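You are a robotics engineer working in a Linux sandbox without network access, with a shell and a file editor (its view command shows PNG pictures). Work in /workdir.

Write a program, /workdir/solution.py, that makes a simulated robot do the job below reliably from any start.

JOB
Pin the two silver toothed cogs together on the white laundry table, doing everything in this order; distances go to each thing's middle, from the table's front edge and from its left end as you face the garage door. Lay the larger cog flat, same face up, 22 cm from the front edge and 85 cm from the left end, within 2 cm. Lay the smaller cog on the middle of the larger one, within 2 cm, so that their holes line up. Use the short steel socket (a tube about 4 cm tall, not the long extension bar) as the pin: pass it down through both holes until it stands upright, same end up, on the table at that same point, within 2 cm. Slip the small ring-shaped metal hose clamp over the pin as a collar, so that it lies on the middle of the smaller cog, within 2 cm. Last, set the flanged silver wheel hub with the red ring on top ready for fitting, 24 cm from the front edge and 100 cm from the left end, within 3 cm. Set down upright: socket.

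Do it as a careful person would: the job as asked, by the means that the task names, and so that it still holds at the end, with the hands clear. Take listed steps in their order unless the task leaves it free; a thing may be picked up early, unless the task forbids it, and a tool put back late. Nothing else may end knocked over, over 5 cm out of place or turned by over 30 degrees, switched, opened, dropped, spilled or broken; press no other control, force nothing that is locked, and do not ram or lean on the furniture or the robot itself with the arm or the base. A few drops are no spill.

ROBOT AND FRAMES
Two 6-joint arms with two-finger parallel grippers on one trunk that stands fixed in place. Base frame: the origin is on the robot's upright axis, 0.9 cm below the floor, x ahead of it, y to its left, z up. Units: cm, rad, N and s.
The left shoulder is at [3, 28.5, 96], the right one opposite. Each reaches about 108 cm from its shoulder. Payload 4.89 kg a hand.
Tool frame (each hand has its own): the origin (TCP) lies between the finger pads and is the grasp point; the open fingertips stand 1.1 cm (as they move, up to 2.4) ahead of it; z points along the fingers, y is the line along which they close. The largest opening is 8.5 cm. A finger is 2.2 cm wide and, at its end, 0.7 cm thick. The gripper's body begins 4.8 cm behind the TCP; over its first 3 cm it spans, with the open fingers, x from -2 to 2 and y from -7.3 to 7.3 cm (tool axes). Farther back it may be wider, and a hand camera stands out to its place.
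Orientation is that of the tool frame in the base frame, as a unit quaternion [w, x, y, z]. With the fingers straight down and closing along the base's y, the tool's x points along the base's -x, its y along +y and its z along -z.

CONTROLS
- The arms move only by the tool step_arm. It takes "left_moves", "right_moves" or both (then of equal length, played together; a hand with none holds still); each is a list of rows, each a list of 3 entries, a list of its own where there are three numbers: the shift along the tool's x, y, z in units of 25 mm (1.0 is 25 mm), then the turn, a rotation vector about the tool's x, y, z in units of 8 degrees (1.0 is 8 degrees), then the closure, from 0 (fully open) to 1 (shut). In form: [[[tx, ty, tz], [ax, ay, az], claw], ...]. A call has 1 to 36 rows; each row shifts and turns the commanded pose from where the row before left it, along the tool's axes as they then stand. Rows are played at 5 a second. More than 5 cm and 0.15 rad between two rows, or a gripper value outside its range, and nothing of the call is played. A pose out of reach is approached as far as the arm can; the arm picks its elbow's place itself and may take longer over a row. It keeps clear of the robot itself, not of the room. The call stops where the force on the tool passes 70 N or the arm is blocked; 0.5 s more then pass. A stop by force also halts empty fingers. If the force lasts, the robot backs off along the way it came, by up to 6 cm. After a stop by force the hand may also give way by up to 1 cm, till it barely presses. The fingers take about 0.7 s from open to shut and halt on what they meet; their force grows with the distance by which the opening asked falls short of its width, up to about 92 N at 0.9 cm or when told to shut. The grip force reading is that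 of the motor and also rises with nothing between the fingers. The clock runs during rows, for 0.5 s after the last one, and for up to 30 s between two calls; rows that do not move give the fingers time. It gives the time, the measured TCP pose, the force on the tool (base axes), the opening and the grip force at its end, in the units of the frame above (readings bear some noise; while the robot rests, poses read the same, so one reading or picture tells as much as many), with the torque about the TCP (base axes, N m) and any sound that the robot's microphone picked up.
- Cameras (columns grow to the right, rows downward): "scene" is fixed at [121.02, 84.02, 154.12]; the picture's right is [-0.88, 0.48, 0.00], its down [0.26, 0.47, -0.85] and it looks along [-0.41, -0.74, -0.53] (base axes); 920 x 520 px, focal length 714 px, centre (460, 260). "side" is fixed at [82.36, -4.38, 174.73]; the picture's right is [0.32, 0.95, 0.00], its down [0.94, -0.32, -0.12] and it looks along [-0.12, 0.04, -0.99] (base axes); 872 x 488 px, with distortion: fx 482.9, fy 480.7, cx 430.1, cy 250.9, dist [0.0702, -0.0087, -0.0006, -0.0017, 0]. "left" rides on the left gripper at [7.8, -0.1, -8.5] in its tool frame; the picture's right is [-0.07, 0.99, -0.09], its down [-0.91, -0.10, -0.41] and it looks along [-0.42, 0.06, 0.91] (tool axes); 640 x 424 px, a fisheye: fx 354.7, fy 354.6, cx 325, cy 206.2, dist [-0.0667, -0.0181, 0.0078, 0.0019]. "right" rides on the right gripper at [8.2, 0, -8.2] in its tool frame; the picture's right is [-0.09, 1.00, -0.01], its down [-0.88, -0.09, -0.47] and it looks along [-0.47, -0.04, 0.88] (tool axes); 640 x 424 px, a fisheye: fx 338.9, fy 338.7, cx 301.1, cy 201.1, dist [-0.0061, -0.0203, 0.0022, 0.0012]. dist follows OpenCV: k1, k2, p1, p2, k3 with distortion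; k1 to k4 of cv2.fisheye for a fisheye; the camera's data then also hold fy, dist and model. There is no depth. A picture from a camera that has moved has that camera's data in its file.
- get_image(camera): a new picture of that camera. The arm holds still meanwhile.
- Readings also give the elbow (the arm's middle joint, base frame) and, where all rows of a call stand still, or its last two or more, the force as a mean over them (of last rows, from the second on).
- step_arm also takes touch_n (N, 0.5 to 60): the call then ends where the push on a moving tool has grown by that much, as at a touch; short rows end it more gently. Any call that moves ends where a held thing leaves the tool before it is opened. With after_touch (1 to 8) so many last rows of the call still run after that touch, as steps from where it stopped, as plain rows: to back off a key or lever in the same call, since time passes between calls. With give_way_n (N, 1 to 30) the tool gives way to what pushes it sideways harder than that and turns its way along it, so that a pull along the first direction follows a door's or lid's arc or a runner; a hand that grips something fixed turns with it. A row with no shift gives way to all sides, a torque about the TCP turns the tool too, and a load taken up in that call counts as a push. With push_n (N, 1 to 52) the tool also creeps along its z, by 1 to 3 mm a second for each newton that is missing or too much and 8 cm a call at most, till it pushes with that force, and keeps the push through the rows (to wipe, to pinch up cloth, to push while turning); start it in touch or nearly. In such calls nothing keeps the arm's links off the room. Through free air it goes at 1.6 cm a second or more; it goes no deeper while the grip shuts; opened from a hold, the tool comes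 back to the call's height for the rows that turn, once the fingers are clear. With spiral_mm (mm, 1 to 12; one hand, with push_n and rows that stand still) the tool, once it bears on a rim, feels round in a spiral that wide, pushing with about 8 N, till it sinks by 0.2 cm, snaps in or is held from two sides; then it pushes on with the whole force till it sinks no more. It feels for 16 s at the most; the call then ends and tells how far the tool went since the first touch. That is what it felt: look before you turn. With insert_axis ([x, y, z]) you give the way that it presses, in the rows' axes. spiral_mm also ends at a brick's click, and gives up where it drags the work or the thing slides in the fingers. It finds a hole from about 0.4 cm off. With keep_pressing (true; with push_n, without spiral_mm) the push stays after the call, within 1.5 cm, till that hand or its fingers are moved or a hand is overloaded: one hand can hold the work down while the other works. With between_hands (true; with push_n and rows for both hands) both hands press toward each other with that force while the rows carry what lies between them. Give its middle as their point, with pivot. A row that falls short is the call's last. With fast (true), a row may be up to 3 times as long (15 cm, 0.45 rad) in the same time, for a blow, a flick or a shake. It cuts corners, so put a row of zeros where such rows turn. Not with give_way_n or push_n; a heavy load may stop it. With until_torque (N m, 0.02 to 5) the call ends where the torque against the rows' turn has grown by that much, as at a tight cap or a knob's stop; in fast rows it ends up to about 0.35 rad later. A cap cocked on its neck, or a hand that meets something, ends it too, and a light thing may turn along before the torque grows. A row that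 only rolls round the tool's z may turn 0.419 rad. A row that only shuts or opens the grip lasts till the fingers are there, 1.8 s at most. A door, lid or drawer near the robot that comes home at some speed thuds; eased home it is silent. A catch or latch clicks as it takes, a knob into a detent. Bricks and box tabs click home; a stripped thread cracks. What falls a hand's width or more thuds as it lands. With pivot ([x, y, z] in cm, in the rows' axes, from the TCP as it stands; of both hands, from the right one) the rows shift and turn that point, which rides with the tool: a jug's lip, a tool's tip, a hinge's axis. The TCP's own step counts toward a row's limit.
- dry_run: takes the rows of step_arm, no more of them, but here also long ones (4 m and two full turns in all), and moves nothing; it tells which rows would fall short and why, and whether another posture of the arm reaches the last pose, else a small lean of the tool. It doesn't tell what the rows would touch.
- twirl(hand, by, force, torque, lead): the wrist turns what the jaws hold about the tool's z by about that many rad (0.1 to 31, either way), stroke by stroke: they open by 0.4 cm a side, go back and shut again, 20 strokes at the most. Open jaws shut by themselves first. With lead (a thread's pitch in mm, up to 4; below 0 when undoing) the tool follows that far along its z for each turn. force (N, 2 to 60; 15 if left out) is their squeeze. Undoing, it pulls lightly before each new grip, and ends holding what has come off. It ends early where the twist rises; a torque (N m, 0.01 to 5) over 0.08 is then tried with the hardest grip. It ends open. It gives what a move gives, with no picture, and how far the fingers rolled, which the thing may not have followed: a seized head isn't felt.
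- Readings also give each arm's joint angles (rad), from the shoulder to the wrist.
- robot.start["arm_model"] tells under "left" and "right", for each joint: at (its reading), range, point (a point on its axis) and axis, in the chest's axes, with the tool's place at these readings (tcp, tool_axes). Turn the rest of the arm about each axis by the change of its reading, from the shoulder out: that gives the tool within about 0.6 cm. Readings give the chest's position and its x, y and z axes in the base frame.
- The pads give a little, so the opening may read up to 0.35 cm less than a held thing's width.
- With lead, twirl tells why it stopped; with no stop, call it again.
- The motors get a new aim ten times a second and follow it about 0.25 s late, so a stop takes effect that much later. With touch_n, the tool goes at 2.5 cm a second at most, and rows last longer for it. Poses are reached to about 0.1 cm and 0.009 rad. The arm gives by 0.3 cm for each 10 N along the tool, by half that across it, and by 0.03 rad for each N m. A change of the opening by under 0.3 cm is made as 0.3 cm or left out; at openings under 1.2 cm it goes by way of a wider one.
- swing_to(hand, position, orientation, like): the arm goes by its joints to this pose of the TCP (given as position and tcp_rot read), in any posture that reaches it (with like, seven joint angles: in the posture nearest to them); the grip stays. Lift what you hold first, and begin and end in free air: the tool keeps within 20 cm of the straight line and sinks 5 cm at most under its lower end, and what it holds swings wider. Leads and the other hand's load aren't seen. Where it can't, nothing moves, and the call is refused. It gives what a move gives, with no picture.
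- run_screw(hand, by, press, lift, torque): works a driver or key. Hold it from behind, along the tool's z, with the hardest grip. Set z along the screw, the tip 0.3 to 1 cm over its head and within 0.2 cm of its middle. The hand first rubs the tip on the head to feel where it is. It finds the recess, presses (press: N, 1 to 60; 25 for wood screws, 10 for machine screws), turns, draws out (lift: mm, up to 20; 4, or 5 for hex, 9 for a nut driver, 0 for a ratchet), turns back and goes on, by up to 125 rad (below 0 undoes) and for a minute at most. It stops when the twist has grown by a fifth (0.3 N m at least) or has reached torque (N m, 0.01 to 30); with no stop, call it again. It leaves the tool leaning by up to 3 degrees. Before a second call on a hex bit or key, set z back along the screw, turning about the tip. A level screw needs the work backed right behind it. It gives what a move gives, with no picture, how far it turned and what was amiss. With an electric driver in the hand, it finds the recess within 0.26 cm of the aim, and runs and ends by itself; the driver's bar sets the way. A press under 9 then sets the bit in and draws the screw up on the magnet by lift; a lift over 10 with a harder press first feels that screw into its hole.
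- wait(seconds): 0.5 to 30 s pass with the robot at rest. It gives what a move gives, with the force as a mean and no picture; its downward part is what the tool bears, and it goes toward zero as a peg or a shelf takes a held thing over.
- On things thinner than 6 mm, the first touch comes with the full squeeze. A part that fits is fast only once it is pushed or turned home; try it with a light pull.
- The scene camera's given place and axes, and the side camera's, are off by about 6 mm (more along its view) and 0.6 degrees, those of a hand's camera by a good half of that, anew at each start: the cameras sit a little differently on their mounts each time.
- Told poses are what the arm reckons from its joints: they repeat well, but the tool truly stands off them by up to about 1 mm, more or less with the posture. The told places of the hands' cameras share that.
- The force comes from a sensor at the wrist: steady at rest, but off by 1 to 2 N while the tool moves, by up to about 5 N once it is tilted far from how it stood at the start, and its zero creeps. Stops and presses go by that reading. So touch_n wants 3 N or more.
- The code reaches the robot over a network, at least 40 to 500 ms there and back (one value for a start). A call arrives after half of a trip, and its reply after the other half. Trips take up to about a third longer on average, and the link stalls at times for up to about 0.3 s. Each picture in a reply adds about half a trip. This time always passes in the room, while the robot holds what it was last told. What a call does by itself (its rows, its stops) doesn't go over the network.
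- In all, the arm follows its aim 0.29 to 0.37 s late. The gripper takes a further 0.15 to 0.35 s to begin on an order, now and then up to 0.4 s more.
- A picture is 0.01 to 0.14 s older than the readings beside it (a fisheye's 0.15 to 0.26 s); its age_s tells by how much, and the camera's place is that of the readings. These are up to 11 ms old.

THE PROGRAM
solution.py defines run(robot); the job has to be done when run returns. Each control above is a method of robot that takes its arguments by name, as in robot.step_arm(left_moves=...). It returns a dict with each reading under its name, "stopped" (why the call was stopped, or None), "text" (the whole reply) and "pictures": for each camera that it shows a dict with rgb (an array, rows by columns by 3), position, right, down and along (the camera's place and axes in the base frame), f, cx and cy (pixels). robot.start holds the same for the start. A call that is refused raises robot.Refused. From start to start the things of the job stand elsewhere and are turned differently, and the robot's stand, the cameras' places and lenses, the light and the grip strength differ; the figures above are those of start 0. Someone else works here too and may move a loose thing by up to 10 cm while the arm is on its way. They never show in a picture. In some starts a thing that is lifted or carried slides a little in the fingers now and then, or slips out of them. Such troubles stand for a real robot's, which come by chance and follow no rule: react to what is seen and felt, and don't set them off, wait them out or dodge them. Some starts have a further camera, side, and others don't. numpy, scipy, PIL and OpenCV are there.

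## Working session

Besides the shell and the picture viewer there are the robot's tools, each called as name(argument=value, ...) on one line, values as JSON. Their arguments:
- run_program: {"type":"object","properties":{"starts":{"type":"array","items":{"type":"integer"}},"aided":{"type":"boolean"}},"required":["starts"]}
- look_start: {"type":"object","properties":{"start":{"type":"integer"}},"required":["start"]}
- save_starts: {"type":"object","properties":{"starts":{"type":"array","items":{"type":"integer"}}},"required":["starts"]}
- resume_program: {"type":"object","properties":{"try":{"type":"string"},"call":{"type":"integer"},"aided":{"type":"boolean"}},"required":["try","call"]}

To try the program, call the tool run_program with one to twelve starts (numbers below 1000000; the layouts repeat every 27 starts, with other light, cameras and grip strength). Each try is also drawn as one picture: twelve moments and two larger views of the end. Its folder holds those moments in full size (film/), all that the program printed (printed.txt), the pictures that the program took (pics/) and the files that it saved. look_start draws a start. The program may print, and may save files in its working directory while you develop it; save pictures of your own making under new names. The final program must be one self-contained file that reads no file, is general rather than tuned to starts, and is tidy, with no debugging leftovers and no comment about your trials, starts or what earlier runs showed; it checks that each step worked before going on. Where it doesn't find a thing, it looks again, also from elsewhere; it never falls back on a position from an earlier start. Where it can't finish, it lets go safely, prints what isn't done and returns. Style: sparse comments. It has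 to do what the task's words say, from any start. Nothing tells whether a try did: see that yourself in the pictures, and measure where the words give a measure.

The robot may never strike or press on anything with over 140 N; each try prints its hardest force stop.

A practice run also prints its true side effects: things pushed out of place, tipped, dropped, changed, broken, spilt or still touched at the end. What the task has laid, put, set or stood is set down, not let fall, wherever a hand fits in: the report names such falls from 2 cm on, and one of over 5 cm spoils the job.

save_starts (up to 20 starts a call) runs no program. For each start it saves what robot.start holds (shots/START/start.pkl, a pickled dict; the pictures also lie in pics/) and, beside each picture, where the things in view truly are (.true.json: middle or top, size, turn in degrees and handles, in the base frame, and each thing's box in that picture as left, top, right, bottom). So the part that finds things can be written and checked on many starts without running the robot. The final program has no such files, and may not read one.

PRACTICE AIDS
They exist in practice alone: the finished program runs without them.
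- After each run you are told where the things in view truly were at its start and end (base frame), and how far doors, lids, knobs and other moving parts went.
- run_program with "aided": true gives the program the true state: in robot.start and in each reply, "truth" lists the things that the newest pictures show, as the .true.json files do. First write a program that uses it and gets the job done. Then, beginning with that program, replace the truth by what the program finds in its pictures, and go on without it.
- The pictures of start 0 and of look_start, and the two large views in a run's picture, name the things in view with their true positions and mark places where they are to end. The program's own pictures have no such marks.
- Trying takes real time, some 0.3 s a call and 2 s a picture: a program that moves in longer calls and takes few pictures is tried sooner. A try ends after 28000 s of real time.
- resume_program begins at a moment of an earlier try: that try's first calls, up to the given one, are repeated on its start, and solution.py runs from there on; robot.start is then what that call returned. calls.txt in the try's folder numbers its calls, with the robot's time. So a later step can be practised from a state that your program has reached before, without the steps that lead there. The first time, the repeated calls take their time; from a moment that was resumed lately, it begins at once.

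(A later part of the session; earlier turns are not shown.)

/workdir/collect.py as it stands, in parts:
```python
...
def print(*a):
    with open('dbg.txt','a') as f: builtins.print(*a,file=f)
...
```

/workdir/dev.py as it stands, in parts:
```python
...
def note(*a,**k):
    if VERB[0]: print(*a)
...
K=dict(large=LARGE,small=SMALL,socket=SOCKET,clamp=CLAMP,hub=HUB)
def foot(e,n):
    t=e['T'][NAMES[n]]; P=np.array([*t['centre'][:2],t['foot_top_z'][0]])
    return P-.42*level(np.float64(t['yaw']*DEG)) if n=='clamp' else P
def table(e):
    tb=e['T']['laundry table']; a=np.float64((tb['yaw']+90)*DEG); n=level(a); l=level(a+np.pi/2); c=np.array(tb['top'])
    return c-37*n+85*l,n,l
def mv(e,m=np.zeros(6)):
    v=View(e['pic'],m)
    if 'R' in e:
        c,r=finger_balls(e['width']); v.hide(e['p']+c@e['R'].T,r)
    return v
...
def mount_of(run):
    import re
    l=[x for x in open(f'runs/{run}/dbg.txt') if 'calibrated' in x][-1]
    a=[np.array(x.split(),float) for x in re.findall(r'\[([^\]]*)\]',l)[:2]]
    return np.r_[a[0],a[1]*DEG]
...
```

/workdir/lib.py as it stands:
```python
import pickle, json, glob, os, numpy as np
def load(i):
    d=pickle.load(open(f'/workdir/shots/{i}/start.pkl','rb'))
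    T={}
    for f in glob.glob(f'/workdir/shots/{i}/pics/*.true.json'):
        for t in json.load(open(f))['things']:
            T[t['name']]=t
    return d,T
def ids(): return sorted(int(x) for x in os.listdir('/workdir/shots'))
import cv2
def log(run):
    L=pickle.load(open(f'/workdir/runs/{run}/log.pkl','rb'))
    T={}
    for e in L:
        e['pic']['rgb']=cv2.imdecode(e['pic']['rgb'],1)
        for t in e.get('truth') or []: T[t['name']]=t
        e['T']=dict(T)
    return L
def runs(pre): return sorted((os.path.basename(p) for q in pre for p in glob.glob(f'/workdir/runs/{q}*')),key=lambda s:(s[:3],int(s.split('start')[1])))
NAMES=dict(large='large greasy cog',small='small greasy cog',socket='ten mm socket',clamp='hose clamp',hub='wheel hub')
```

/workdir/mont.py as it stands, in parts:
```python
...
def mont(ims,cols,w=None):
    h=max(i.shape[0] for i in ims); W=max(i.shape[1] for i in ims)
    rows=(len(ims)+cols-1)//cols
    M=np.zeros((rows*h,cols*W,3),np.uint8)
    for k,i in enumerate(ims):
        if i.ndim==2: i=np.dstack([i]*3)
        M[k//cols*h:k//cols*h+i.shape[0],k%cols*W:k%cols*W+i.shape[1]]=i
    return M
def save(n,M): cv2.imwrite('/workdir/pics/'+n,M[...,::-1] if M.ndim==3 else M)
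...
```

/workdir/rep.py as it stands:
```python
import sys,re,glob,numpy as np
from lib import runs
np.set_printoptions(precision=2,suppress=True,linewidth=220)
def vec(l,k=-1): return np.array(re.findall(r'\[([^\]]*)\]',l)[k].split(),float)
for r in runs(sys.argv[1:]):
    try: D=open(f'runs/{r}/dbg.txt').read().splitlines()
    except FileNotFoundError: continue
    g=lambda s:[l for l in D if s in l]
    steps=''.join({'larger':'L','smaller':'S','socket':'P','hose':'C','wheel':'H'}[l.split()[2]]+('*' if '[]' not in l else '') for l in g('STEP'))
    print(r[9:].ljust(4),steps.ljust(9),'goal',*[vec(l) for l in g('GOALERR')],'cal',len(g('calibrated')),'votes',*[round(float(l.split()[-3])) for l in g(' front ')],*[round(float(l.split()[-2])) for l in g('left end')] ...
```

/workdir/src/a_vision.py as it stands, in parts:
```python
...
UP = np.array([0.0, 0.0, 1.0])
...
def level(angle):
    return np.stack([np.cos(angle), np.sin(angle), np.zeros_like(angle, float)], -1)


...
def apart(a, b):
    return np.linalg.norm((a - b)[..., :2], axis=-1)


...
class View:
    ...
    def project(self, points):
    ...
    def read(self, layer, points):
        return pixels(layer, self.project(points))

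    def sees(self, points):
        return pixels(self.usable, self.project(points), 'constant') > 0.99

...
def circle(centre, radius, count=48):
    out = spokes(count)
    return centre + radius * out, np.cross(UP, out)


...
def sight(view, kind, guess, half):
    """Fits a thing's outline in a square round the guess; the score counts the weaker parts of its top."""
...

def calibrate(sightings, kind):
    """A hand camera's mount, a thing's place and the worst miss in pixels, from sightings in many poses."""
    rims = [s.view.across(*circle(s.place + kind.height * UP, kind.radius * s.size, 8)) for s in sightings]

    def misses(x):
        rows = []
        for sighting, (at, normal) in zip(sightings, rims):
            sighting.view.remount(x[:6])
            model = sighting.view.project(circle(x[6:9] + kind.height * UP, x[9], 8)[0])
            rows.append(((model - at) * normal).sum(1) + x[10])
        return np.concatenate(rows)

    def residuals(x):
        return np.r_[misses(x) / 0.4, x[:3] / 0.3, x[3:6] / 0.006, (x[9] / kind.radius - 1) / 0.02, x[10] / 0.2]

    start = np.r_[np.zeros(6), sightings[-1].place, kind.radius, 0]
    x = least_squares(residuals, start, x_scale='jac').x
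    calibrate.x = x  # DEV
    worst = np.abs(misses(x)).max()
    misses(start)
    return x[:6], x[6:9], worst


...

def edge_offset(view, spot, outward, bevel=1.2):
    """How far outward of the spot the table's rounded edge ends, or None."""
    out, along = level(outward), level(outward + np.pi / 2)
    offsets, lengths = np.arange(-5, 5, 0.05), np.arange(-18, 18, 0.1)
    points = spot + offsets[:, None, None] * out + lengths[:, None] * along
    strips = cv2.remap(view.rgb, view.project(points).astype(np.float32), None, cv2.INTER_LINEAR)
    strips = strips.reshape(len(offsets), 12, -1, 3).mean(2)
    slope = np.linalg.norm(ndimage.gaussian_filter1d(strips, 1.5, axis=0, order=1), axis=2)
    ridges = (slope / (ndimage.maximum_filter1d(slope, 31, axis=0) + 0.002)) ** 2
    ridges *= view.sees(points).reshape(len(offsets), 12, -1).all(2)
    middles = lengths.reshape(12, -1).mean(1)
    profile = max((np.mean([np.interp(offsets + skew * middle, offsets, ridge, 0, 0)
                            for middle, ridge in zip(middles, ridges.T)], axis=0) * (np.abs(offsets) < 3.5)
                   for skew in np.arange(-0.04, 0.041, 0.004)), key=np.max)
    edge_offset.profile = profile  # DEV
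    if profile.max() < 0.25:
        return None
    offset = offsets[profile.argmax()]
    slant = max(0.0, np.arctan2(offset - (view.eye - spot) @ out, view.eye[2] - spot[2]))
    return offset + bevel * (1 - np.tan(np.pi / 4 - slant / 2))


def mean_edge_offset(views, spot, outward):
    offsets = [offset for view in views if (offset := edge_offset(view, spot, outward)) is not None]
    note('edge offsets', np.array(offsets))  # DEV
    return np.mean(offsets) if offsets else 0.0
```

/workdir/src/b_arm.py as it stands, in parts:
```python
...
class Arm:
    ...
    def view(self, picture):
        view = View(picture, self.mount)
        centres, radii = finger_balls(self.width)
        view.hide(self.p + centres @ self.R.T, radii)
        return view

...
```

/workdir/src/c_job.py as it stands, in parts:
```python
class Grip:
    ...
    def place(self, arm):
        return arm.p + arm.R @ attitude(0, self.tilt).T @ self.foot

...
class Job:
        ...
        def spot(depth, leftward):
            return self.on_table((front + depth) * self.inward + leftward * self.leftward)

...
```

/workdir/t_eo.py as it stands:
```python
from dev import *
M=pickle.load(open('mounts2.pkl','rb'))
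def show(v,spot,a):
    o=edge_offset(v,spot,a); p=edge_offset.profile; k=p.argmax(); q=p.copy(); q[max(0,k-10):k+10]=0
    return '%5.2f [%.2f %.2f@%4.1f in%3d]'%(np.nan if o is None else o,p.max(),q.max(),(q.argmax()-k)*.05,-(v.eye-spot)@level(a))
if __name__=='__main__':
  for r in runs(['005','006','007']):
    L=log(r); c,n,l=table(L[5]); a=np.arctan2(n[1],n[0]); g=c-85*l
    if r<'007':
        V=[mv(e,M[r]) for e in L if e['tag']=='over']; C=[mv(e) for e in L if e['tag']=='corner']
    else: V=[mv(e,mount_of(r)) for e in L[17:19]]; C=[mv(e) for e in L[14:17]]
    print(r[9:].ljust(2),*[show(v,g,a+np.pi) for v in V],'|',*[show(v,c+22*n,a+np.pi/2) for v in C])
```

run_program(starts=[6,1,9,14,15,16,17,18,19,20,21,22], aided=true)

```text
start 6: the program ran to its end; ended at 345 s after 148 calls; force stops 0; side effects: none; picture: runs/009_start6/film.png
truly, at the start (base frame, cm): large greasy cog middle [74.2, 52.7, 77.0], turned 69.0 degrees; laundry table top [74.5, 62.9, 76.6], turned -41.0 degrees; small greasy cog middle [57.5, 60.8, 77.0], turned -47.0 degrees; ten mm socket middle [71.4, 76.2, 78.5], turned -61.0 degrees; hose clamp middle [40.5, 50.8, 77.2], turned -19.0 degrees; wheel hub middle [90.1, 66.6, 79.2], turned 61.0 degrees; face cloth middle [31.0, 74.0, 76.9], its own corners [[51.6, 72.4, 76.9], [33.2, 93.8, 76.9], [11.4, 75.7, 76.9], [29.7, 54.3, 76.9]], 100% lying open
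truly, at the end (base frame, cm): large greasy cog middle [64.9, 51.6, 77.0], turned 69.0 degrees; laundry table top [74.5, 62.9, 76.6], turned -41.0 degrees; small greasy cog middle [64.9, 51.6, 77.9], turned -57.0 degrees; ten mm socket middle [65.0, 51.5, 78.5], turned -79.0 degrees; hose clamp middle [65.3, 51.3, 79.0], turned -30.0 degrees; wheel hub middle [77.5, 43.4, 79.2], turned 45.0 degrees; hub bearing middle [77.5, 43.4, 82.3], slid to 0.0 (shut 0.0, open 1.1); socket extension middle [67.8, 83.3, 77.2], turned 139.0 degrees
truly, parts that move: hub bearing slides from 0 (shut) to 11 (open) mm: 0 at the start, 0 to 0 on the way, 0 at the end; clothespin jaw turns from 0 (shut) to 15 (open) degrees: -0 at the start, -0 to -0 on the way, -0 at the end; clothespin jaw turns from 0 (shut) to 15 (open) degrees: -0 at the start, -0 to -0 on the way, -0 at the end; kitchen scale tare button slides from 0 (shut) to 2 (open) mm: -0 at the start, -0 to -0 on the way, -0 at the end; clothespin jaw turns from 0 (shut) to 15 (open) degrees: -0 at the start, -0 to -0 on the way, -0 at the end; clothespin jaw turns from 0 (shut) to 15 (open) degrees: -0 at the start, -0 to -0 on the way, -0 at the end; clothespin jaw turns from 0 (shut) to 15 (open) degrees: -0 at the start, -0 to -0 on the way, -0 at the end

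start 1: the program ran to its end; ended at 348 s after 163 calls; force stops 0; side effects: none; picture: runs/009_start1/film.png
truly, at the start (base frame, cm): large greasy cog middle [74.8, -35.4, 76.9], turned -47.0 degrees; laundry table top [92.8, -25.5, 76.5], turned -96.0 degrees; small greasy cog middle [76.3, -10.0, 76.9], turned 84.0 degrees; ten mm socket middle [88.1, -5.9, 78.4], turned 138.0 degrees; hose clamp middle [61.3, -11.3, 77.1], turned -49.0 degrees; wheel hub middle [97.1, -33.2, 79.1], turned -162.0 degrees; face cloth middle [77.1, 16.5, 76.8], its own corners [[87.5, -1.3, 76.8], [94.7, 26.0, 76.8], [67.3, 33.6, 76.8], [60.2, 6.4, 76.8]], 100% lying open
truly, at the end (base frame, cm): large greasy cog middle [78.0, -24.2, 76.9], turned -39.0 degrees; laundry table top [92.8, -25.5, 76.5], turned -96.0 degrees; small greasy cog middle [78.0, -24.2, 77.8], turned 74.0 degrees; ten mm socket middle [77.9, -24.2, 78.4], turned 136.0 degrees; hose clamp middle [78.2, -24.6, 78.9], turned -60.0 degrees; wheel hub middle [78.1, -39.3, 79.1], turned -165.0 degrees; hub bearing middle [78.1, -39.3, 82.2], slid to 0.0 (shut 0.0, open 1.1)
truly, parts that move: hub bearing slides from 0 (shut) to 11 (open) mm: 0 at the start, 0 to 0 on the way, 0 at the end; kitchen scale tare button slides from 0 (shut) to 2 (open) mm: -0 at the start, -0 to -0 on the way, -0 at the end; clothespin jaw turns from 0 (shut) to 15 (open) degrees: -0 at the start, -0 to -0 on the way, -0 at the end; clothespin jaw turns from 0 (shut) to 15 (open) degrees: -0 at the start, -0 to -0 on the way, -0 at the end; clothespin jaw turns from 0 (shut) to 15 (open) degrees: -0 at the start, -0 to -0 on the way, -0 at the end; clothespin jaw turns from 0 (shut) to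 15 (open) degrees: -0 at the start, -0 to -0 on the way, -0 at the end

start 9: the program ran to its end; ended at 391 s after 170 calls; force stops 0; side effects: none; picture: runs/009_start9/film.png
truly, at the start (base frame, cm): large greasy cog middle [87.7, -24.6, 76.0], turned 45.0 degrees; laundry table top [100.6, -7.7, 75.5], turned -85.0 degrees; small greasy cog middle [81.8, 6.3, 76.0], turned 67.0 degrees; ten mm socket middle [90.2, 7.7, 77.4], turned -30.0 degrees; hose clamp middle [64.9, -4.7, 76.1], turned -69.0 degrees; wheel hub middle [96.9, -8.6, 78.1], turned 95.0 degrees; face cloth middle [76.9, 30.4, 75.8], its own corners [[90.6, 15.0, 75.8], [92.3, 43.1, 75.8], [63.9, 45.2, 75.8], [62.3, 17.1, 75.8]], 100% lying open
truly, at the end (base frame, cm): large greasy cog middle [85.7, -8.9, 76.0], turned 55.0 degrees; laundry table top [100.6, -7.7, 75.5], turned -85.0 degrees; small greasy cog middle [85.7, -9.0, 76.9], turned 57.0 degrees; ten mm socket middle [85.7, -9.0, 77.4], turned -38.0 degrees; hose clamp middle [85.7, -9.4, 77.9], turned -86.0 degrees; wheel hub middle [89.2, -23.8, 78.1], turned 85.0 degrees; hub bearing middle [89.2, -23.8, 81.2], slid to 0.0 (shut 0.0, open 1.1); socket extension middle [105.6, 14.3, 76.2], turned 95.0 degrees; face cloth middle [76.9, 30.4, 75.8], its own corners [[90.6, 15.0, 75.8], [92.3, 43.1, 75.8], [63.9, 45.2, 75.8], [62.3, 17.1, 75.8]], 100% lying open; pet bowl middle [68.4, 56.4, 78.3], turned 69.0 degrees
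truly, parts that move: hub bearing slides from 0 (shut) to 11 (open) mm: 0 at the start, 0 to 0 on the way, 0 at the end; kitchen scale tare button slides from 0 (shut) to 2 (open) mm: -0 at the start, -0 to -0 on the way, -0 at the end; clothespin jaw turns from 0 (shut) to 15 (open) degrees: -0 at the start, -0 to -0 on the way, -0 at the end; clothespin jaw turns from 0 (shut) to 15 (open) degrees: -0 at the start, -0 to -0 on the way, -0 at the end; clothespin jaw turns from 0 (shut) to 15 (open) degrees: -0 at the start, -0 to -0 on the way, -0 at the end; clothespin jaw turns from 0 (shut) to 15 (open) degrees: -0 at the start, -0 to -0 on the way, -0 at the end

start 14: the program ran to its end; ended at 348 s after 131 calls; force stops 0; side effects: none; picture: runs/009_start14/film.png
truly, at the start (base frame, cm): large greasy cog middle [72.4, -31.4, 77.2], turned 33.0 degrees; laundry table top [95.0, -24.2, 76.7], turned -96.0 degrees; small greasy cog middle [72.0, -2.8, 77.2], turned -88.0 degrees; ten mm socket middle [94.2, -11.6, 78.6], turned 14.0 degrees; hose clamp middle [63.5, -0.4, 77.3], turned -4.0 degrees; wheel hub middle [97.1, -22.9, 79.3], turned -19.0 degrees; face cloth middle [79.4, 17.9, 77.0], its own corners [[89.8, 0.0, 77.0], [97.0, 27.3, 77.0], [69.7, 35.0, 77.0], [62.5, 7.8, 77.0]], 100% lying open
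truly, at the end (base frame, cm): large greasy cog middle [80.2, -22.7, 77.2], turned 39.0 degrees; laundry table top [95.0, -24.2, 76.7], turned -96.0 degrees; small greasy cog middle [80.2, -22.8, 78.1], turned -105.0 degrees; ten mm socket middle [80.2, -22.8, 78.6], turned 9.0 degrees; hose clamp middle [80.6, -23.0, 79.1], turned -28.0 degrees; wheel hub middle [80.5, -37.9, 79.3], turned -27.0 degrees; hub bearing middle [80.5, -37.9, 82.4], slid to 0.0 (shut 0.0, open 1.1); socket extension middle [101.2, -6.5, 77.3], turned 84.0 degrees
truly, parts that move: hub bearing slides from 0 (shut) to 11 (open) mm: 0 at the start, 0 to 0 on the way, 0 at the end; kitchen scale tare button slides from 0 (shut) to 2 (open) mm: -0 at the start, -0 to -0 on the way, -0 at the end; clothespin jaw turns from 0 (shut) to 15 (open) degrees: -0 at the start, -0 to -0 on the way, -0 at the end; clothespin jaw turns from 0 (shut) to 15 (open) degrees: -0 at the start, -0 to -0 on the way, -0 at the end; clothespin jaw turns from 0 (shut) to 15 (open) degrees: -0 at the start, -0 to -0 on the way, -0 at the end; clothespin jaw turns from 0 (shut) to 15 (open) degrees: -0 at the start, -0 to -0 on the way, -0 at the end

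start 15: the program ran to its end; ended at 328 s after 131 calls; force stops 0; side effects: none; picture: runs/009_start15/film.png
truly, at the start (base frame, cm): large greasy cog middle [75.2, -27.5, 76.7], turned 169.0 degrees; laundry table top [92.8, -21.4, 76.3], turned -95.0 degrees; small greasy cog middle [76.2, -4.3, 76.7], turned 85.0 degrees; ten mm socket middle [89.4, -8.4, 78.2], turned 100.0 degrees; hose clamp middle [63.8, -7.4, 76.9], turned -133.0 degrees; wheel hub middle [91.1, -28.6, 78.9], turned 106.0 degrees; face cloth middle [76.3, 20.3, 76.6], its own corners [[87.1, 2.6, 76.6], [93.6, 30.0, 76.6], [66.1, 37.1, 76.6], [59.6, 9.7, 76.6]], 100% lying open; hub bearing middle [91.1, -28.6, 82.0], slid to 0.0 (shut 0.0, open 1.1)
truly, at the end (base frame, cm): large greasy cog middle [78.7, -20.2, 76.7], turned 174.0 degrees; laundry table top [92.8, -21.4, 76.3], turned -95.0 degrees; small greasy cog middle [78.6, -20.3, 77.6], turned 74.0 degrees; ten mm socket middle [78.6, -20.2, 78.2], turned 95.0 degrees; hose clamp middle [78.4, -20.5, 78.7], turned -146.0 degrees; wheel hub middle [79.2, -35.3, 78.9], turned 102.0 degrees; hub bearing middle [79.2, -35.3, 82.0], slid to 0.0 (shut 0.0, open 1.1)
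truly, parts that move: hub bearing slides from 0 (shut) to 11 (open) mm: 0 at the start, 0 to 0 on the way, 0 at the end; kitchen scale tare button slides from 0 (shut) to 2 (open) mm: -0 at the start, -0 to -0 on the way, -0 at the end; clothespin jaw turns from 0 (shut) to 15 (open) degrees: -0 at the start, -0 to -0 on the way, -0 at the end; clothespin jaw turns from 0 (shut) to 15 (open) degrees: -0 at the start, -0 to -0 on the way, -0 at the end; clothespin jaw turns from 0 (shut) to 15 (open) degrees: -0 at the start, -0 to -0 on the way, -0 at the end; clothespin jaw turns from 0 (shut) to 15 (open) degrees: -0 at the start, -0 to -0 on the way, -0 at the end

start 16: the program ran to its end; ended at 316 s after 134 calls; force stops 0; side effects: none; picture: runs/009_start16/film.png
truly, at the start (base frame, cm): large greasy cog middle [41.8, -77.2, 77.3], turned -74.0 degrees; laundry table top [64.2, -77.1, 76.9], turned -130.0 degrees; small greasy cog middle [60.7, -57.7, 77.3], turned 55.0 degrees; ten mm socket middle [76.5, -66.5, 78.8], turned -125.0 degrees; hose clamp middle [62.2, -70.3, 77.5], turned -126.0 degrees; wheel hub middle [71.7, -80.7, 79.5], turned -115.0 degrees; dish towel middle [12.3, -112.1, 77.4], its own corners [[31.6, -102.5, 77.2], [31.2, -102.4, 77.7], [3.4, -131.0, 77.7], [3.7, -131.3, 77.2]], 55% lying open
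truly, at the end (base frame, cm): large greasy cog middle [52.9, -67.9, 77.3], turned -58.0 degrees; laundry table top [64.2, -77.1, 76.9], turned -130.0 degrees; small greasy cog middle [52.8, -67.8, 78.2], turned 42.0 degrees; ten mm socket middle [52.8, -67.9, 78.8], turned -135.0 degrees; hose clamp middle [52.5, -68.1, 79.3], turned -132.0 degrees; wheel hub middle [44.6, -80.6, 79.5], turned -130.0 degrees; hub bearing middle [44.6, -80.6, 82.6], slid to 0.0 (shut 0.0, open 1.1)
truly, parts that move: hub bearing slides from 0 (shut) to 11 (open) mm: 0 at the start, 0 to 0 on the way, 0 at the end; clothespin jaw turns from 0 (shut) to 15 (open) degrees: -0 at the start, -0 to -0 on the way, -0 at the end; clothespin jaw turns from 0 (shut) to 15 (open) degrees: -0 at the start, -0 to -0 on the way, -0 at the end; clothespin jaw turns from 0 (shut) to 15 (open) degrees: -0 at the start, -0 to -0 on the way, -0 at the end; clothespin jaw turns from 0 (shut) to 15 (open) degrees: -0 at the start, -0 to -0 on the way, -0 at the end

start 17: the program ran to its end; ended at 299 s after 131 calls; force stops 0; side effects: none; picture: runs/009_start17/film.png
truly, at the start (base frame, cm): large greasy cog middle [78.9, -25.6, 76.2], turned 120.0 degrees; laundry table top [97.7, -19.9, 75.8], turned -91.0 degrees; small greasy cog middle [78.4, -7.8, 76.2], turned -22.0 degrees; ten mm socket middle [99.7, -4.9, 77.7], turned -129.0 degrees; hose clamp middle [67.4, 1.2, 76.4], turned 156.0 degrees; wheel hub middle [99.0, -21.9, 78.4], turned 89.0 degrees; face cloth middle [78.6, 20.7, 76.1], its own corners [[90.5, 3.8, 76.1], [95.3, 31.6, 76.1], [67.5, 36.9, 76.1], [62.6, 9.2, 76.1]], 100% lying open
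truly, at the end (base frame, cm): large greasy cog middle [82.8, -19.5, 76.2], turned 123.0 degrees; laundry table top [97.7, -19.9, 75.8], turned -91.0 degrees; small greasy cog middle [82.8, -19.4, 77.1], turned -31.0 degrees; ten mm socket middle [82.8, -19.4, 77.7], turned -134.0 degrees; hose clamp middle [82.5, -19.2, 78.2], turned 130.0 degrees; wheel hub middle [84.5, -34.5, 78.4], turned 82.0 degrees; hub bearing middle [84.5, -34.5, 81.5], slid to 0.0 (shut 0.0, open 1.1)
truly, parts that move: hub bearing slides from 0 (shut) to 11 (open) mm: 0 at the start, 0 to 0 on the way, 0 at the end; kitchen scale tare button slides from 0 (shut) to 2 (open) mm: -0 at the start, -0 to -0 on the way, -0 at the end; clothespin jaw turns from 0 (shut) to 15 (open) degrees: -0 at the start, -0 to -0 on the way, -0 at the end; clothespin jaw turns from 0 (shut) to 15 (open) degrees: -0 at the start, -0 to -0 on the way, -0 at the end; clothespin jaw turns from 0 (shut) to 15 (open) degrees: -0 at the start, -0 to -0 on the way, -0 at the end; clothespin jaw turns from 0 (shut) to 15 (open) degrees: -0 at the start, -0 to -0 on the way, -0 at the end

start 18: the program ran to its end; ended at 354 s after 149 calls; force stops 0; side effects: none; picture: runs/009_start18/film.png
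truly, at the start (base frame, cm): large greasy cog middle [86.6, -38.9, 76.4], turned 81.0 degrees; laundry table top [100.3, -24.6, 75.9], turned -93.0 degrees; small greasy cog middle [86.0, -13.9, 76.4], turned 87.0 degrees; ten mm socket middle [105.3, -20.5, 77.8], turned 79.0 degrees; hose clamp middle [69.4, -15.8, 76.5], turned 114.0 degrees; wheel hub middle [101.3, -40.1, 78.5], turned -71.0 degrees; face cloth middle [82.2, 16.4, 76.2], its own corners [[93.6, -0.8, 76.2], [99.2, 26.8, 76.2], [71.4, 32.9, 76.2], [65.9, 5.3, 76.2]], 100% lying open; hub bearing middle [101.3, -40.1, 81.6], slid to 0.0 (shut 0.0, open 1.1)
truly, at the end (base frame, cm): large greasy cog middle [85.6, -23.9, 76.4], turned 91.0 degrees; laundry table top [100.3, -24.6, 75.9], turned -93.0 degrees; small greasy cog middle [85.6, -24.0, 77.3], turned 80.0 degrees; ten mm socket middle [85.5, -23.9, 77.8], turned 79.0 degrees; hose clamp middle [85.5, -23.5, 78.3], turned 97.0 degrees; wheel hub middle [86.6, -39.1, 78.5], turned -70.0 degrees; hub bearing middle [86.6, -39.1, 81.6], slid to 0.0 (shut 0.0, open 1.1)
truly, parts that move: hub bearing slides from 0 (shut) to 11 (open) mm: 0 at the start, 0 to 0 on the way, 0 at the end; kitchen scale tare button slides from 0 (shut) to 2 (open) mm: -0 at the start, -0 to -0 on the way, -0 at the end; clothespin jaw turns from 0 (shut) to 15 (open) degrees: -0 at the start, -0 to -0 on the way, -0 at the end; clothespin jaw turns from 0 (shut) to 15 (open) degrees: -0 at the start, -0 to -0 on the way, -0 at the end; clothespin jaw turns from 0 (shut) to 15 (open) degrees: -0 at the start, -0 to -0 on the way, -0 at the end; clothespin jaw turns from 0 (shut) to 15 (open) degrees: -0 at the start, -0 to -0 on the way, -0 at the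 end

start 19: the program ran to its end; ended at 325 s after 137 calls; force stops 0; side effects: none; picture: runs/009_start19/film.png
truly, at the start (base frame, cm): large greasy cog middle [73.9, -13.5, 76.6], turned -64.0 degrees; laundry table top [95.7, -17.8, 76.2], turned -91.0 degrees; small greasy cog middle [79.0, 0.8, 76.6], turned -103.0 degrees; ten mm socket middle [97.3, -0.1, 78.0], turned -132.0 degrees; hose clamp middle [66.3, 1.0, 76.7], turned -173.0 degrees; wheel hub middle [95.5, -31.8, 78.7], turned 171.0 degrees; face cloth middle [76.5, 22.7, 76.4], its own corners [[88.4, 5.8, 76.4], [93.2, 33.6, 76.4], [65.3, 38.9, 76.4], [60.5, 11.2, 76.4]], 100% lying open; hub bearing middle [95.5, -31.8, 81.8], slid to 0.0 (shut 0.0, open 1.1)
truly, at the end (base frame, cm): large greasy cog middle [81.0, -15.9, 76.6], turned -68.0 degrees; laundry table top [95.7, -17.8, 76.2], turned -91.0 degrees; small greasy cog middle [81.0, -15.9, 77.5], turned -114.0 degrees; ten mm socket middle [81.0, -15.8, 78.0], turned -137.0 degrees; hose clamp middle [80.6, -15.8, 78.5], turned 171.0 degrees; wheel hub middle [82.6, -31.0, 78.7], turned 172.0 degrees; hub bearing middle [82.6, -31.0, 81.8], slid to 0.0 (shut 0.0, open 1.1)
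truly, parts that move: hub bearing slides from 0 (shut) to 11 (open) mm: 0 at the start, 0 to 0 on the way, 0 at the end; kitchen scale tare button slides from 0 (shut) to 2 (open) mm: -0 at the start, -0 to -0 on the way, -0 at the end; clothespin jaw turns from 0 (shut) to 15 (open) degrees: -0 at the start, -0 to -0 on the way, -0 at the end; clothespin jaw turns from 0 (shut) to 15 (open) degrees: -0 at the start, -0 to -0 on the way, -0 at the end; clothespin jaw turns from 0 (shut) to 15 (open) degrees: -0 at the start, -0 to -0 on the way, -0 at the end; clothespin jaw turns from 0 (shut) to 15 (open) degrees: -0 at the start, -0 to -0 on the way, -0 at the end

start 20: the program ran to its end; ended at 341 s after 133 calls; force stops 0; side effects: none; picture: runs/009_start20/film.png
truly, at the start (base frame, cm): large greasy cog middle [82.1, -23.2, 75.7], turned -49.0 degrees; laundry table top [102.2, -16.4, 75.3], turned -90.0 degrees; small greasy cog middle [86.5, -1.4, 75.7], turned -9.0 degrees; ten mm socket middle [101.3, -7.4, 77.2], turned -98.0 degrees; hose clamp middle [68.3, -17.3, 75.9], turned 25.0 degrees; wheel hub middle [97.1, -33.6, 77.9], turned 8.0 degrees; face cloth middle [82.0, 23.7, 75.6], its own corners [[94.4, 7.1, 75.6], [98.5, 35.0, 75.6], [70.5, 39.6, 75.6], [66.3, 11.7, 75.6]], 100% lying open
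truly, at the end (base frame, cm): large greasy cog middle [87.3, -16.8, 75.7], turned -45.0 degrees; laundry table top [102.2, -16.4, 75.3], turned -90.0 degrees; small greasy cog middle [87.4, -16.8, 76.6], turned -18.0 degrees; ten mm socket middle [87.4, -16.8, 77.2], turned -101.0 degrees; hose clamp middle [87.7, -16.7, 77.7], turned 22.0 degrees; wheel hub middle [89.2, -31.8, 77.9], turned 10.0 degrees; hub bearing middle [89.2, -31.8, 81.0], slid to 0.0 (shut 0.0, open 1.1)
truly, parts that move: hub bearing slides from 0 (shut) to 11 (open) mm: 0 at the start, 0 to 0 on the way, 0 at the end; kitchen scale tare button slides from 0 (shut) to 2 (open) mm: -0 at the start, -0 to -0 on the way, -0 at the end; clothespin jaw turns from 0 (shut) to 15 (open) degrees: -0 at the start, -0 to -0 on the way, -0 at the end; clothespin jaw turns from 0 (shut) to 15 (open) degrees: -0 at the start, -0 to -0 on the way, -0 at the end; clothespin jaw turns from 0 (shut) to 15 (open) degrees: -0 at the start, -0 to -0 on the way, -0 at the end

start 21: the program ran to its end; ended at 311 s after 141 calls; force stops 0; side effects: none; picture: runs/009_start21/film.png
truly, at the start (base frame, cm): large greasy cog middle [72.2, -11.4, 76.9], turned -175.0 degrees; laundry table top [95.0, -11.0, 76.4], turned -87.0 degrees; small greasy cog middle [76.1, 6.7, 76.9], turned -179.0 degrees; ten mm socket middle [90.0, -1.2, 78.3], turned 61.0 degrees; hose clamp middle [60.8, 0.0, 77.0], turned -174.0 degrees; wheel hub middle [101.9, -9.3, 79.0], turned 162.0 degrees; face cloth middle [72.6, 27.9, 76.7], its own corners [[85.9, 12.0, 76.7], [88.4, 40.1, 76.7], [60.2, 43.1, 76.7], [57.6, 15.1, 76.7]], 100% lying open; plastic cup middle [98.8, 40.9, 82.0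], turned 47.0 degrees; pet bowl middle [67.6, 59.9, 79.2], turned 62.0 degrees; socket extension middle [99.5, 14.4, 77.0], turned 78.0 degrees; kibble tub middle [87.3, 60.1, 83.4], turned -133.0 degrees
truly, at the end (base frame, cm): large greasy cog middle [80.2, -12.1, 76.9], turned -178.0 degrees; laundry table top [95.0, -11.0, 76.4], turned -87.0 degrees; small greasy cog middle [80.2, -12.1, 77.8], turned 169.0 degrees; ten mm socket middle [80.2, -12.2, 78.3], turned 57.0 degrees; hose clamp middle [79.9, -12.0, 78.8], turned 171.0 degrees; wheel hub middle [83.1, -26.9, 79.0], turned 154.0 degrees; hub bearing middle [83.1, -26.9, 82.1], slid to 0.0 (shut 0.0, open 1.1); pet bowl middle [67.6, 59.9, 79.2], turned 62.0 degrees
truly, parts that move: hub bearing slides from 0 (shut) to 11 (open) mm: 0 at the start, 0 to 0 on the way, 0 at the end; kitchen scale tare button slides from 0 (shut) to 2 (open) mm: -0 at the start, -0 to -0 on the way, -0 at the end; clothespin jaw turns from 0 (shut) to 15 (open) degrees: -0 at the start, -0 to -0 on the way, -0 at the end

start 22: the program ran to its end; ended at 377 s after 145 calls; force stops 0; side effects: none; picture: runs/009_start22/film.png
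truly, at the start (base frame, cm): large greasy cog middle [71.7, -36.3, 76.1], turned -180.0 degrees; laundry table top [97.5, -19.0, 75.6], turned -92.0 degrees; small greasy cog middle [68.3, -6.0, 76.1], turned 153.0 degrees; ten mm socket middle [98.0, -20.5, 77.5], turned 75.0 degrees; hose clamp middle [67.6, -21.8, 76.2], turned -133.0 degrees; wheel hub middle [102.8, -27.3, 78.2], turned -2.0 degrees; face cloth middle [78.8, 21.8, 75.9], its own corners [[90.5, 4.8, 75.9], [95.6, 32.5, 75.9], [67.8, 38.1, 75.9], [62.7, 10.4, 75.9]], 100% lying open
truly, at the end (base frame, cm): large greasy cog middle [82.6, -18.5, 76.1], turned -167.0 degrees; laundry table top [97.5, -19.0, 75.6], turned -92.0 degrees; small greasy cog middle [82.6, -18.5, 77.0], turned 140.0 degrees; ten mm socket middle [82.5, -18.6, 77.5], turned 79.0 degrees; hose clamp middle [82.3, -18.9, 78.0], turned -130.0 degrees; wheel hub middle [84.0, -33.7, 78.2], turned -5.0 degrees; hub bearing middle [84.0, -33.7, 81.3], slid to 0.0 (shut 0.0, open 1.1); socket extension middle [101.4, -0.9, 76.2], turned 88.0 degrees
truly, parts that move: hub bearing slides from 0 (shut) to 11 (open) mm: 0 at the start, 0 to 0 on the way, 0 at the end; kitchen scale tare button slides from 0 (shut) to 2 (open) mm: -0 at the start, -0 to -0 on the way, -0 at the end; clothespin jaw turns from 0 (shut) to 15 (open) degrees: -0 at the start, -0 to -0 on the way, -0 at the end; clothespin jaw turns from 0 (shut) to 15 (open) degrees: -0 at the start, -0 to -0 on the way, -0 at the end; clothespin jaw turns from 0 (shut) to 15 (open) degrees: -0 at the start, -0 to -0 on the way, -0 at the end
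```

```bash
cd /workdir && python3 rep.py 009
```

```text
1    LSPPCH    goal [ 0.08 -0.27 -0.01] cal 1 votes 73 19 likely 5 low 5 off 0.06 0.05 0.07 0.04 0.05 | 163/59 END 347.8 99/41 STOPPED stopped in row 11 (right hand): the held thing
6    LSPCH     goal [ 0.13 -0.13  0.03] cal 1 votes 75 24 likely 5 low 5 off 0.03 0.08 0.13 0.0 0.06 | 148/56 END 344.7
9    LSPCHH    goal [ 0.14 -0.02  0.08] cal 1 votes 70 10 likely 5 low 7 off 0.11 0.11 0.07 0.06 0.03 | 170/60 END 390.4
14   LSPCH     goal [-0.05 -0.03  0.01] cal 1 votes 82 17 likely 4 low 5 off 0.06 0.09 0.04 0.08 0.09 | 131/47 END 347.4
15   LSPCH     goal [ 0.73 -0.08  0.01] cal 1 votes 79 28 likely 4 low 5 off 0.03 0.18 0.06 0.06 0.07 | 131/47 END 327.5
16   LSPCH     goal [ 0.34 -0.25 -0.08] cal 1 votes 83 13 likely 4 low 5 off 0.04 0.09 0.02 0.05 0.09 | 134/48 END 315.6 26/15 SHORT [-8.36  2.72  4.35] 27/15 SHORT [-8.38  2.84  4.2 ]
17   LSPCH     goal [0.12 0.02 0.05] cal 1 votes 70 13 likely 4 low 5 off 0.08 0.09 0.02 0.04 0.03 | 131/47 END 299.3
18   LSPCH     goal [ 0.17 -0.17  0.07] cal 1 votes 84 26 likely 5 low 5 off 0.09 0.05 0.04 0.11 0.06 | 149/56 END 353.1
19   LSPCH     goal [ 0.17  1.46 -0.03] cal 1 votes 101 19 likely 4 low 5 off 0.08 0.05 0.15 0.13 0.03 | 137/49 END 325.1
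20   LSPCH     goal [ 0.12 -0.31 -0.03] cal 1 votes 87 17 likely 4 low 5 off 0.06 0.1 0.07 0.04 0.1 | 133/48 END 340.4
21   LSPCH     goal [ 0.15 -0.31  0.01] cal 1 votes 69 32 likely 5 low 5 off 0.05 0.08 0.02 0.05 0.05 | 141/52 END 310.5
22   LSPCCH    goal [ 0.08 -0.07 -0.03] cal 1 votes 78 12 likely 4 low 5 off 0.1 0.09 0.06 0.08 0.04 | 145/52 END 375.9
```

```bash
cd /workdir && grep -h "edge offsets\|left end" runs/009_start{19,15,16}/dbg.txt; sed -n '/STEP wheel/,$p' runs/009_start9/dbg.txt | cut -c1-130 | head -14; grep -A4 STOPPED runs/009_start1/dbg.txt | cut -c1-160; grep -A8 "STEP hose" runs/009_start22/dbg.txt | head -12 | cut -c1-130; python3 - <<'E'
from t_eo import *
ims=[]
for r,ks in (('009_start19',(15,16)),('009_start15',(17,)),('009_start16',(14,15,16))):
    L=log(r); c,n,l=table(L[5]); a=np.arctan2(n[1],n[0])
    for k in ks:
        e=L[k]; v=mv(e,mount_of(r)*(k==17)); im=e['pic']['rgb'].copy()
        sp,o,al,an=(c-85*l,-n,l,a+np.pi) if k==17 else (c+22*n,l,n,a+np.pi/2)
        for q in v.project(sp+np.arange(-18,19,3)[:,None]*al): cv2.circle(im,tuple(int(x) for x in q),1,(255,0,0),-1)
        u,w=np.meshgrid(np.linspace(-18,18,640),np.linspace(-4,4,121))
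        s=cv2.remap(e['pic']['rgb'],v.project(sp+u[...,None]*al-w[...,None]*o).astype(np.float32),None,cv2.INTER_CUBIC); s[60,::8]=(255,0,0); s[::15,:6]=0
        ims.append(np.vstack([lab(im,show(v,sp,an)),s]))
save('m.png',cv2.resize(mont(ims,3),None,fx=.8,fy=.8,interpolation=cv2.INTER_AREA))
E
```

```text
23/14 left end 18.84 68.76
27/16 edge offsets [3.98 0.37]
30/17 edge offsets [0.38]
23/14 left end 28.49 70.8
27/16 edge offsets [0.63 1.39]
30/17 edge offsets [0.68]
23/14 left end 13.32 67.05
28/16 edge offsets [0.94 0.77]
31/17 edge offsets [0.17]
129/50 STEP wheel hub []
131/51   seen wheel hub 0.6 0.98 0.89 0 ERR [ 0.04 -0.05  0.08] tilt 0
131/51 plan wheel hub 15.0 15.0 15.0 5.1 0.05
135/52   hover 0.83 [-0.04 -0.03  0.  ] ERR [ 0.04 -0.05  0.08] tilt 0
137/52   width 5.11 ERR [ 0.02 -0.07  0.11] tilt 0
137/52 route 17 16.98 [1.7 1.7 1.7 1.7 1.7 1.7 1.7 1.7 1.7 1.7 1.7 1.7 1.7 1.7 1.7 1.7 1.7]
139/53   in hand 0.8 0.93 [0.16 0.15 0.  ] ERR [ 0.06 -0.09  0.59] tilt 0
140/53   lowered [0. 0. 0.] 0.53 ERR [ 0.06 -0.06  0.62] tilt 0
142/53   lowered [0. 0. 0.] 0.53 ERR [ 0.05 -0.1   0.62] tilt 0
143/53 route 17 16.98 [1.7 1.7 1.7 1.7 1.7 1.7 1.7 1.7 1.7 1.7 1.7 1.7 1.7 1.7 1.7 1.7 1.7]
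150/54 STEP wheel hub []
152/55   seen wheel hub 0.6 0.98 0.9 0 ERR [-0.04 -0.03  0.08] tilt 0
152/55 plan wheel hub 15.0 15.0 15.0 5.1 0.05
156/56   hover 0.82 [-0.04 -0.07  0.  ] ERR [-0.04 -0.03  0.08] tilt 0
99/41 STOPPED stopped in row 11 (right hand): the held thing left the tool; the commanded pose is now the measured one
106/43   seen socket 0.6 1.0 -0.02 0 ERR [-1.41 -2.78 -0.01] tilt 0
106/43   seen socket 3.5 1.01 0.42 0 ERR [ 0.01 -0.   -0.01] tilt 0
108/44   seen socket 0.6 1.0 0.42 0 ERR [ 0.    0.01 -0.01] tilt 0
108/44 STEP socket []
94/37 STEP hose clamp []
96/38   seen hose clamp 0.6 0.98 0.39 0 ERR [-0.07 -0.08 -0.03] tilt 0
96/38 plan hose clamp 0.0 25.21 30.0 3.3 0.09
100/39   hover -0.0 [0.87 0.56 0.  ] ERR [-3.67 -3.98 -0.03] tilt 0
106/41   seen hose clamp 0.6 0.99 -0.01 0 ERR [-3.08 -2.48 -0.03] tilt 0
106/41   seen hose clamp 3.5 1.0 0.39 0 ERR [-0.05 -0.03 -0.03] tilt 0
108/42   seen hose clamp 0.6 0.99 0.38 0 ERR [-0.03 -0.06 -0.03] tilt 0
108/42 STEP hose clamp []
110/43   seen hose clamp 0.6 0.99 0.4 0 ERR [-0.05 -0.05 -0.03] tilt 0
110/43 plan hose clamp 0.0 23.08 30.0 3.3 0.08
114/44   hover 0.38 [-0.04 -0.06  0.  ] ERR [-0.05 -0.05 -0.03] tilt 0
115/44   felt 0.08
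```

View /workdir/pics/m.png

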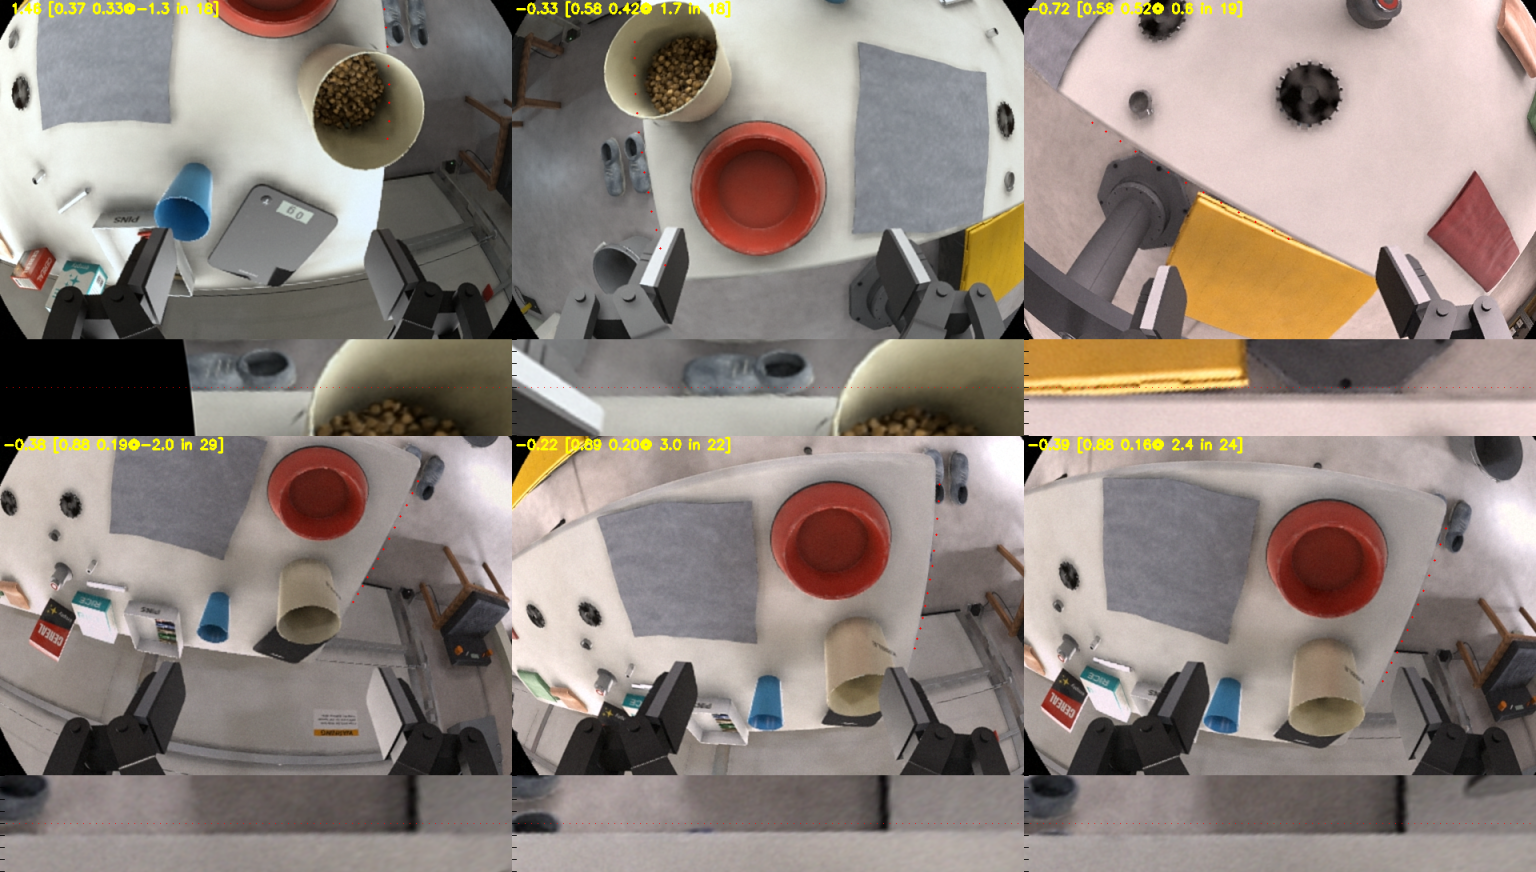

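```bash
cd /workdir && python3 - <<'E'
s=open('src/a_vision.py').read()
a=s.index("def edge_offset")
s=s[:a]+'''def edge_offset(view, spot, outward, bevel=1.2):
    """How far outward of the spot the table's rounded edge ends, or None."""
    out = level(outward)
    offsets, lengths = np.arange(-6, 6, 0.05), np.arange(-20, 40, 0.1).reshape(20, -1)
    points = spot + offsets[:, None, None] * out + lengths.reshape(-1, 1) * level(outward - np.pi / 2)
    strips = cv2.remap(view.rgb, view.project(points).astype(np.float32), None, cv2.INTER_LINEAR)
    strips = strips.reshape(-1, *lengths.shape, 3).mean(2)
    slope = np.linalg.norm(ndimage.gaussian_filter1d(strips, 1.5, axis=0, order=1), axis=2)
    # An edge counts against the strongest one inside of it, where the bare table should show.
    inside = ndimage.maximum_filter1d(slope, 41, axis=0, origin=15)
    seen = view.sees(points).reshape(-1, *lengths.shape).all(2)
    ridges = seen * (slope / (inside + 0.002)) ** 2
    profile = max((np.mean([np.interp(offsets + skew * middle, offsets, ridge, 0, 0)
                            for middle, ridge in zip(lengths.mean(1), ridges.T)], axis=0) * (np.abs(offsets) < 3)
                   for skew in np.arange(-0.04, 0.041, 0.002)), key=np.max)
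    edge_offset.profile = profile  # DEV
    if profile.max() < 0.15:
        return None
    offset = offsets[profile.argmax()]
    slant = max(0.0, np.arctan2(offset - (view.eye - spot) @ out, view.eye[2] - spot[2]))
    return offset + bevel * (1 - np.tan(np.pi / 4 - slant / 2))


def agreed_edge_offset(views, spot, outward):
    offsets = np.array([offset for view in views if (offset := edge_offset(view, spot, outward)) is not None])
    note('edge offsets', offsets)  # DEV
    offsets = offsets[np.abs(offsets - np.median([*offsets, 0.5])) < 1.5]
    return offsets.mean() if offsets.size else 0.5
'''
s=s.replace('''def calibrate(''','''def sight_held(view, kind, expected):
    """A thing in the fingers, where it may have slid down."""
    return max((sight(view, kind, expected - drop * UP, 0.3) for drop in np.arange(0, 1.6, 0.1)),
               key=lambda seen: seen.score - apart(seen.place, expected) - 4 * abs(seen.size - 1))


def calibrate(''')
open('src/a_vision.py','w').write(s)
s=open('t_eo.py').read()
s=s.replace("['005','006','007']","sys.argv[1:]").replace("'%5.2f [%.2f %.2f@%4.1f in%3d]'","'%5.2f [%.2f %.2f@%4.1f]'").replace(",-(v.eye-spot)@level(a))",")")
open('t_eo.py','w').write(s)
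E
python3 t_eo.py 009
cat > t_held.py <<'E'
from dev import *; import re
from collections import defaultdict
R=defaultdict(list)
for r in runs(sys.argv[1:]):
    L=log(r); m=mount_of(r)
    for l in open(f'runs/{r}/dbg.txt'):
        if ' plan ' in l: n={'larger':'large','smaller':'small','socket':'socket','hose':'clamp','wheel':'hub'}[l.split()[2]]
        if 'in hand' in l:
            e=L[int(l.split()[0].split('/')[1])]; v=mv(e,m); f=foot(e,n); ex=f+np.array(re.findall(r'\[([^\]]*)\]',l)[-1].split(),float)
            for d in (0,.7):
                s=sight_held(v,K[n],ex+d*UP); R[n,d].append([s.place[2]-ex[2],apart(s.place,ex),s.score])
for k,v in R.items(): v=np.array(v); print(k,v[:,0],v[:,1].max().round(2),v[:,2].min().round(2))
E
time python3 t_held.py 009
```

```text
1  -0.07 [0.77 0.53@-0.7] -0.09 [0.36 0.20@ 0.5] | -0.26 [0.94 0.24@-2.2] -0.38 [0.70 0.14@ 2.2] -0.18 [0.53 0.19@ 2.2]
6  -0.18 [0.72 0.47@-0.6] -0.09 [0.23 0.11@-0.6] |  0.07 [0.92 0.24@ 2.5] -0.17 [0.46 0.14@ 3.2]  0.19 [0.56 0.15@ 3.2]
9  -0.07 [0.83 0.66@-0.7] -0.04 [0.55 0.49@-0.7] | -0.37 [0.43 0.14@ 3.9] -0.42 [0.35 0.24@-0.7]  0.49 [0.33 0.23@-0.8]
14 -0.58 [0.67 0.48@ 0.6] -0.10 [0.41 0.20@-0.6] | -0.30 [0.78 0.53@-0.8] -0.21 [0.45 0.32@-0.7]  0.19 [0.39 0.28@-0.8]
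15 -0.72 [0.80 0.48@ 0.6] -0.59 [0.42 0.17@ 0.6] | -0.68 [0.95 0.20@-0.8] -0.42 [0.58 0.14@ 3.1]  0.29 [0.48 0.12@-2.1]
16 -0.79 [0.71 0.40@ 0.7] -0.24 [0.46 0.30@-0.6] | -0.38 [0.69 0.34@-0.8] -0.22 [0.59 0.13@-0.8] -0.39 [0.75 0.26@-0.8]
17 -0.07 [0.84 0.23@-0.8] -0.09 [0.46 0.17@-1.1] |  0.06 [0.78 0.69@-0.8] -0.02 [0.40 0.33@-0.8]  0.13 [0.37 0.33@-0.8]
18 -0.74 [0.74 0.62@ 0.6] -0.29 [0.48 0.26@-0.6] | -0.58 [0.81 0.11@-0.9] -0.46 [0.53 0.12@ 2.9]  0.14 [0.52 0.10@ 3.2]
19 -0.17 [0.79 0.52@-0.6] -0.44 [0.59 0.16@-0.6] | -0.01 [0.89 0.30@-0.7]  0.13 [0.37 0.16@-1.5] -0.33 [0.37 0.22@ 3.1]
20 -0.12 [0.89 0.22@-0.8] -0.09 [0.43 0.19@-0.9] | -0.54 [0.76 0.61@-0.8] -0.36 [0.43 0.24@-0.9] -0.32 [0.37 0.33@-0.8]
21 -0.79 [0.64 0.63@ 0.7] -0.76 [0.48 0.32@ 0.7] | -0.25 [0.95 0.62@-0.8] -0.07 [0.58 0.30@-0.8] -0.53 [0.72 0.39@-0.8]
22 -0.08 [0.89 0.53@-0.7] -0.10 [0.56 0.34@-0.6] | -0.29 [0.47 0.22@-0.8] -0.27 [0.35 0.26@ 3.3]  0.13 [0.27 0.20@ 3.3]
('large', 0) [ 0.  -0.1  0.   0.   0.   0.   0.   0.   0.   0.   0.   0. ] 0.1 0.25
('large', 0.7) [ 0.  -0.1  0.   0.   0.   0.1  0.   0.   0.   0.   0.   0. ] 0.07 0.25
('small', 0) [ 0.  -0.1  0.   0.   0.   0.   0.   0.   0.   0.   0.   0. ] 0.11 0.35
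('small', 0.7) [ 0.  -0.1  0.1  0.   0.1  0.1  0.   0.   0.1  0.   0.1  0. ] 0.1 0.35
('socket', 0) [ 0.  -0.1  0.   0.   0.   0.   0.   0.   0.   0.  -0.3  0. ] 0.1 0.15
('socket', 0.7) [ 0.1 -0.1  0.   0.1  0.   0.1  0.2  0.4  0.   0.2  0.3  0.1] 0.11 0.18
('clamp', 0) [ 0.   0.  -1.1  0.  -1.2 -1.1  0.  -0.1 -1.3  0.   0.   0. ] 0.08 0.18
('clamp', 0.7) [ 0.   0.   0.2  0.1  0.1  0.2  0.1 -0.1  0.1  0.1  0.   0.1] 0.06 0.23
('hub', 0) [ 0.  -0.2 -0.5  0.  -0.1  0.   0.   0.   0.  -0.1  0.  -0.1 -0.1] 0.13 0.62
('hub', 0.7) [ 0.  -0.2 -0.5  0.1 -0.1  0.   0.2  0.   0.  -0.1  0.  -0.1 -0.1] 0.11 0.62
real	0m19.250s
user	0m19.354s
sys	0m0.084s
```

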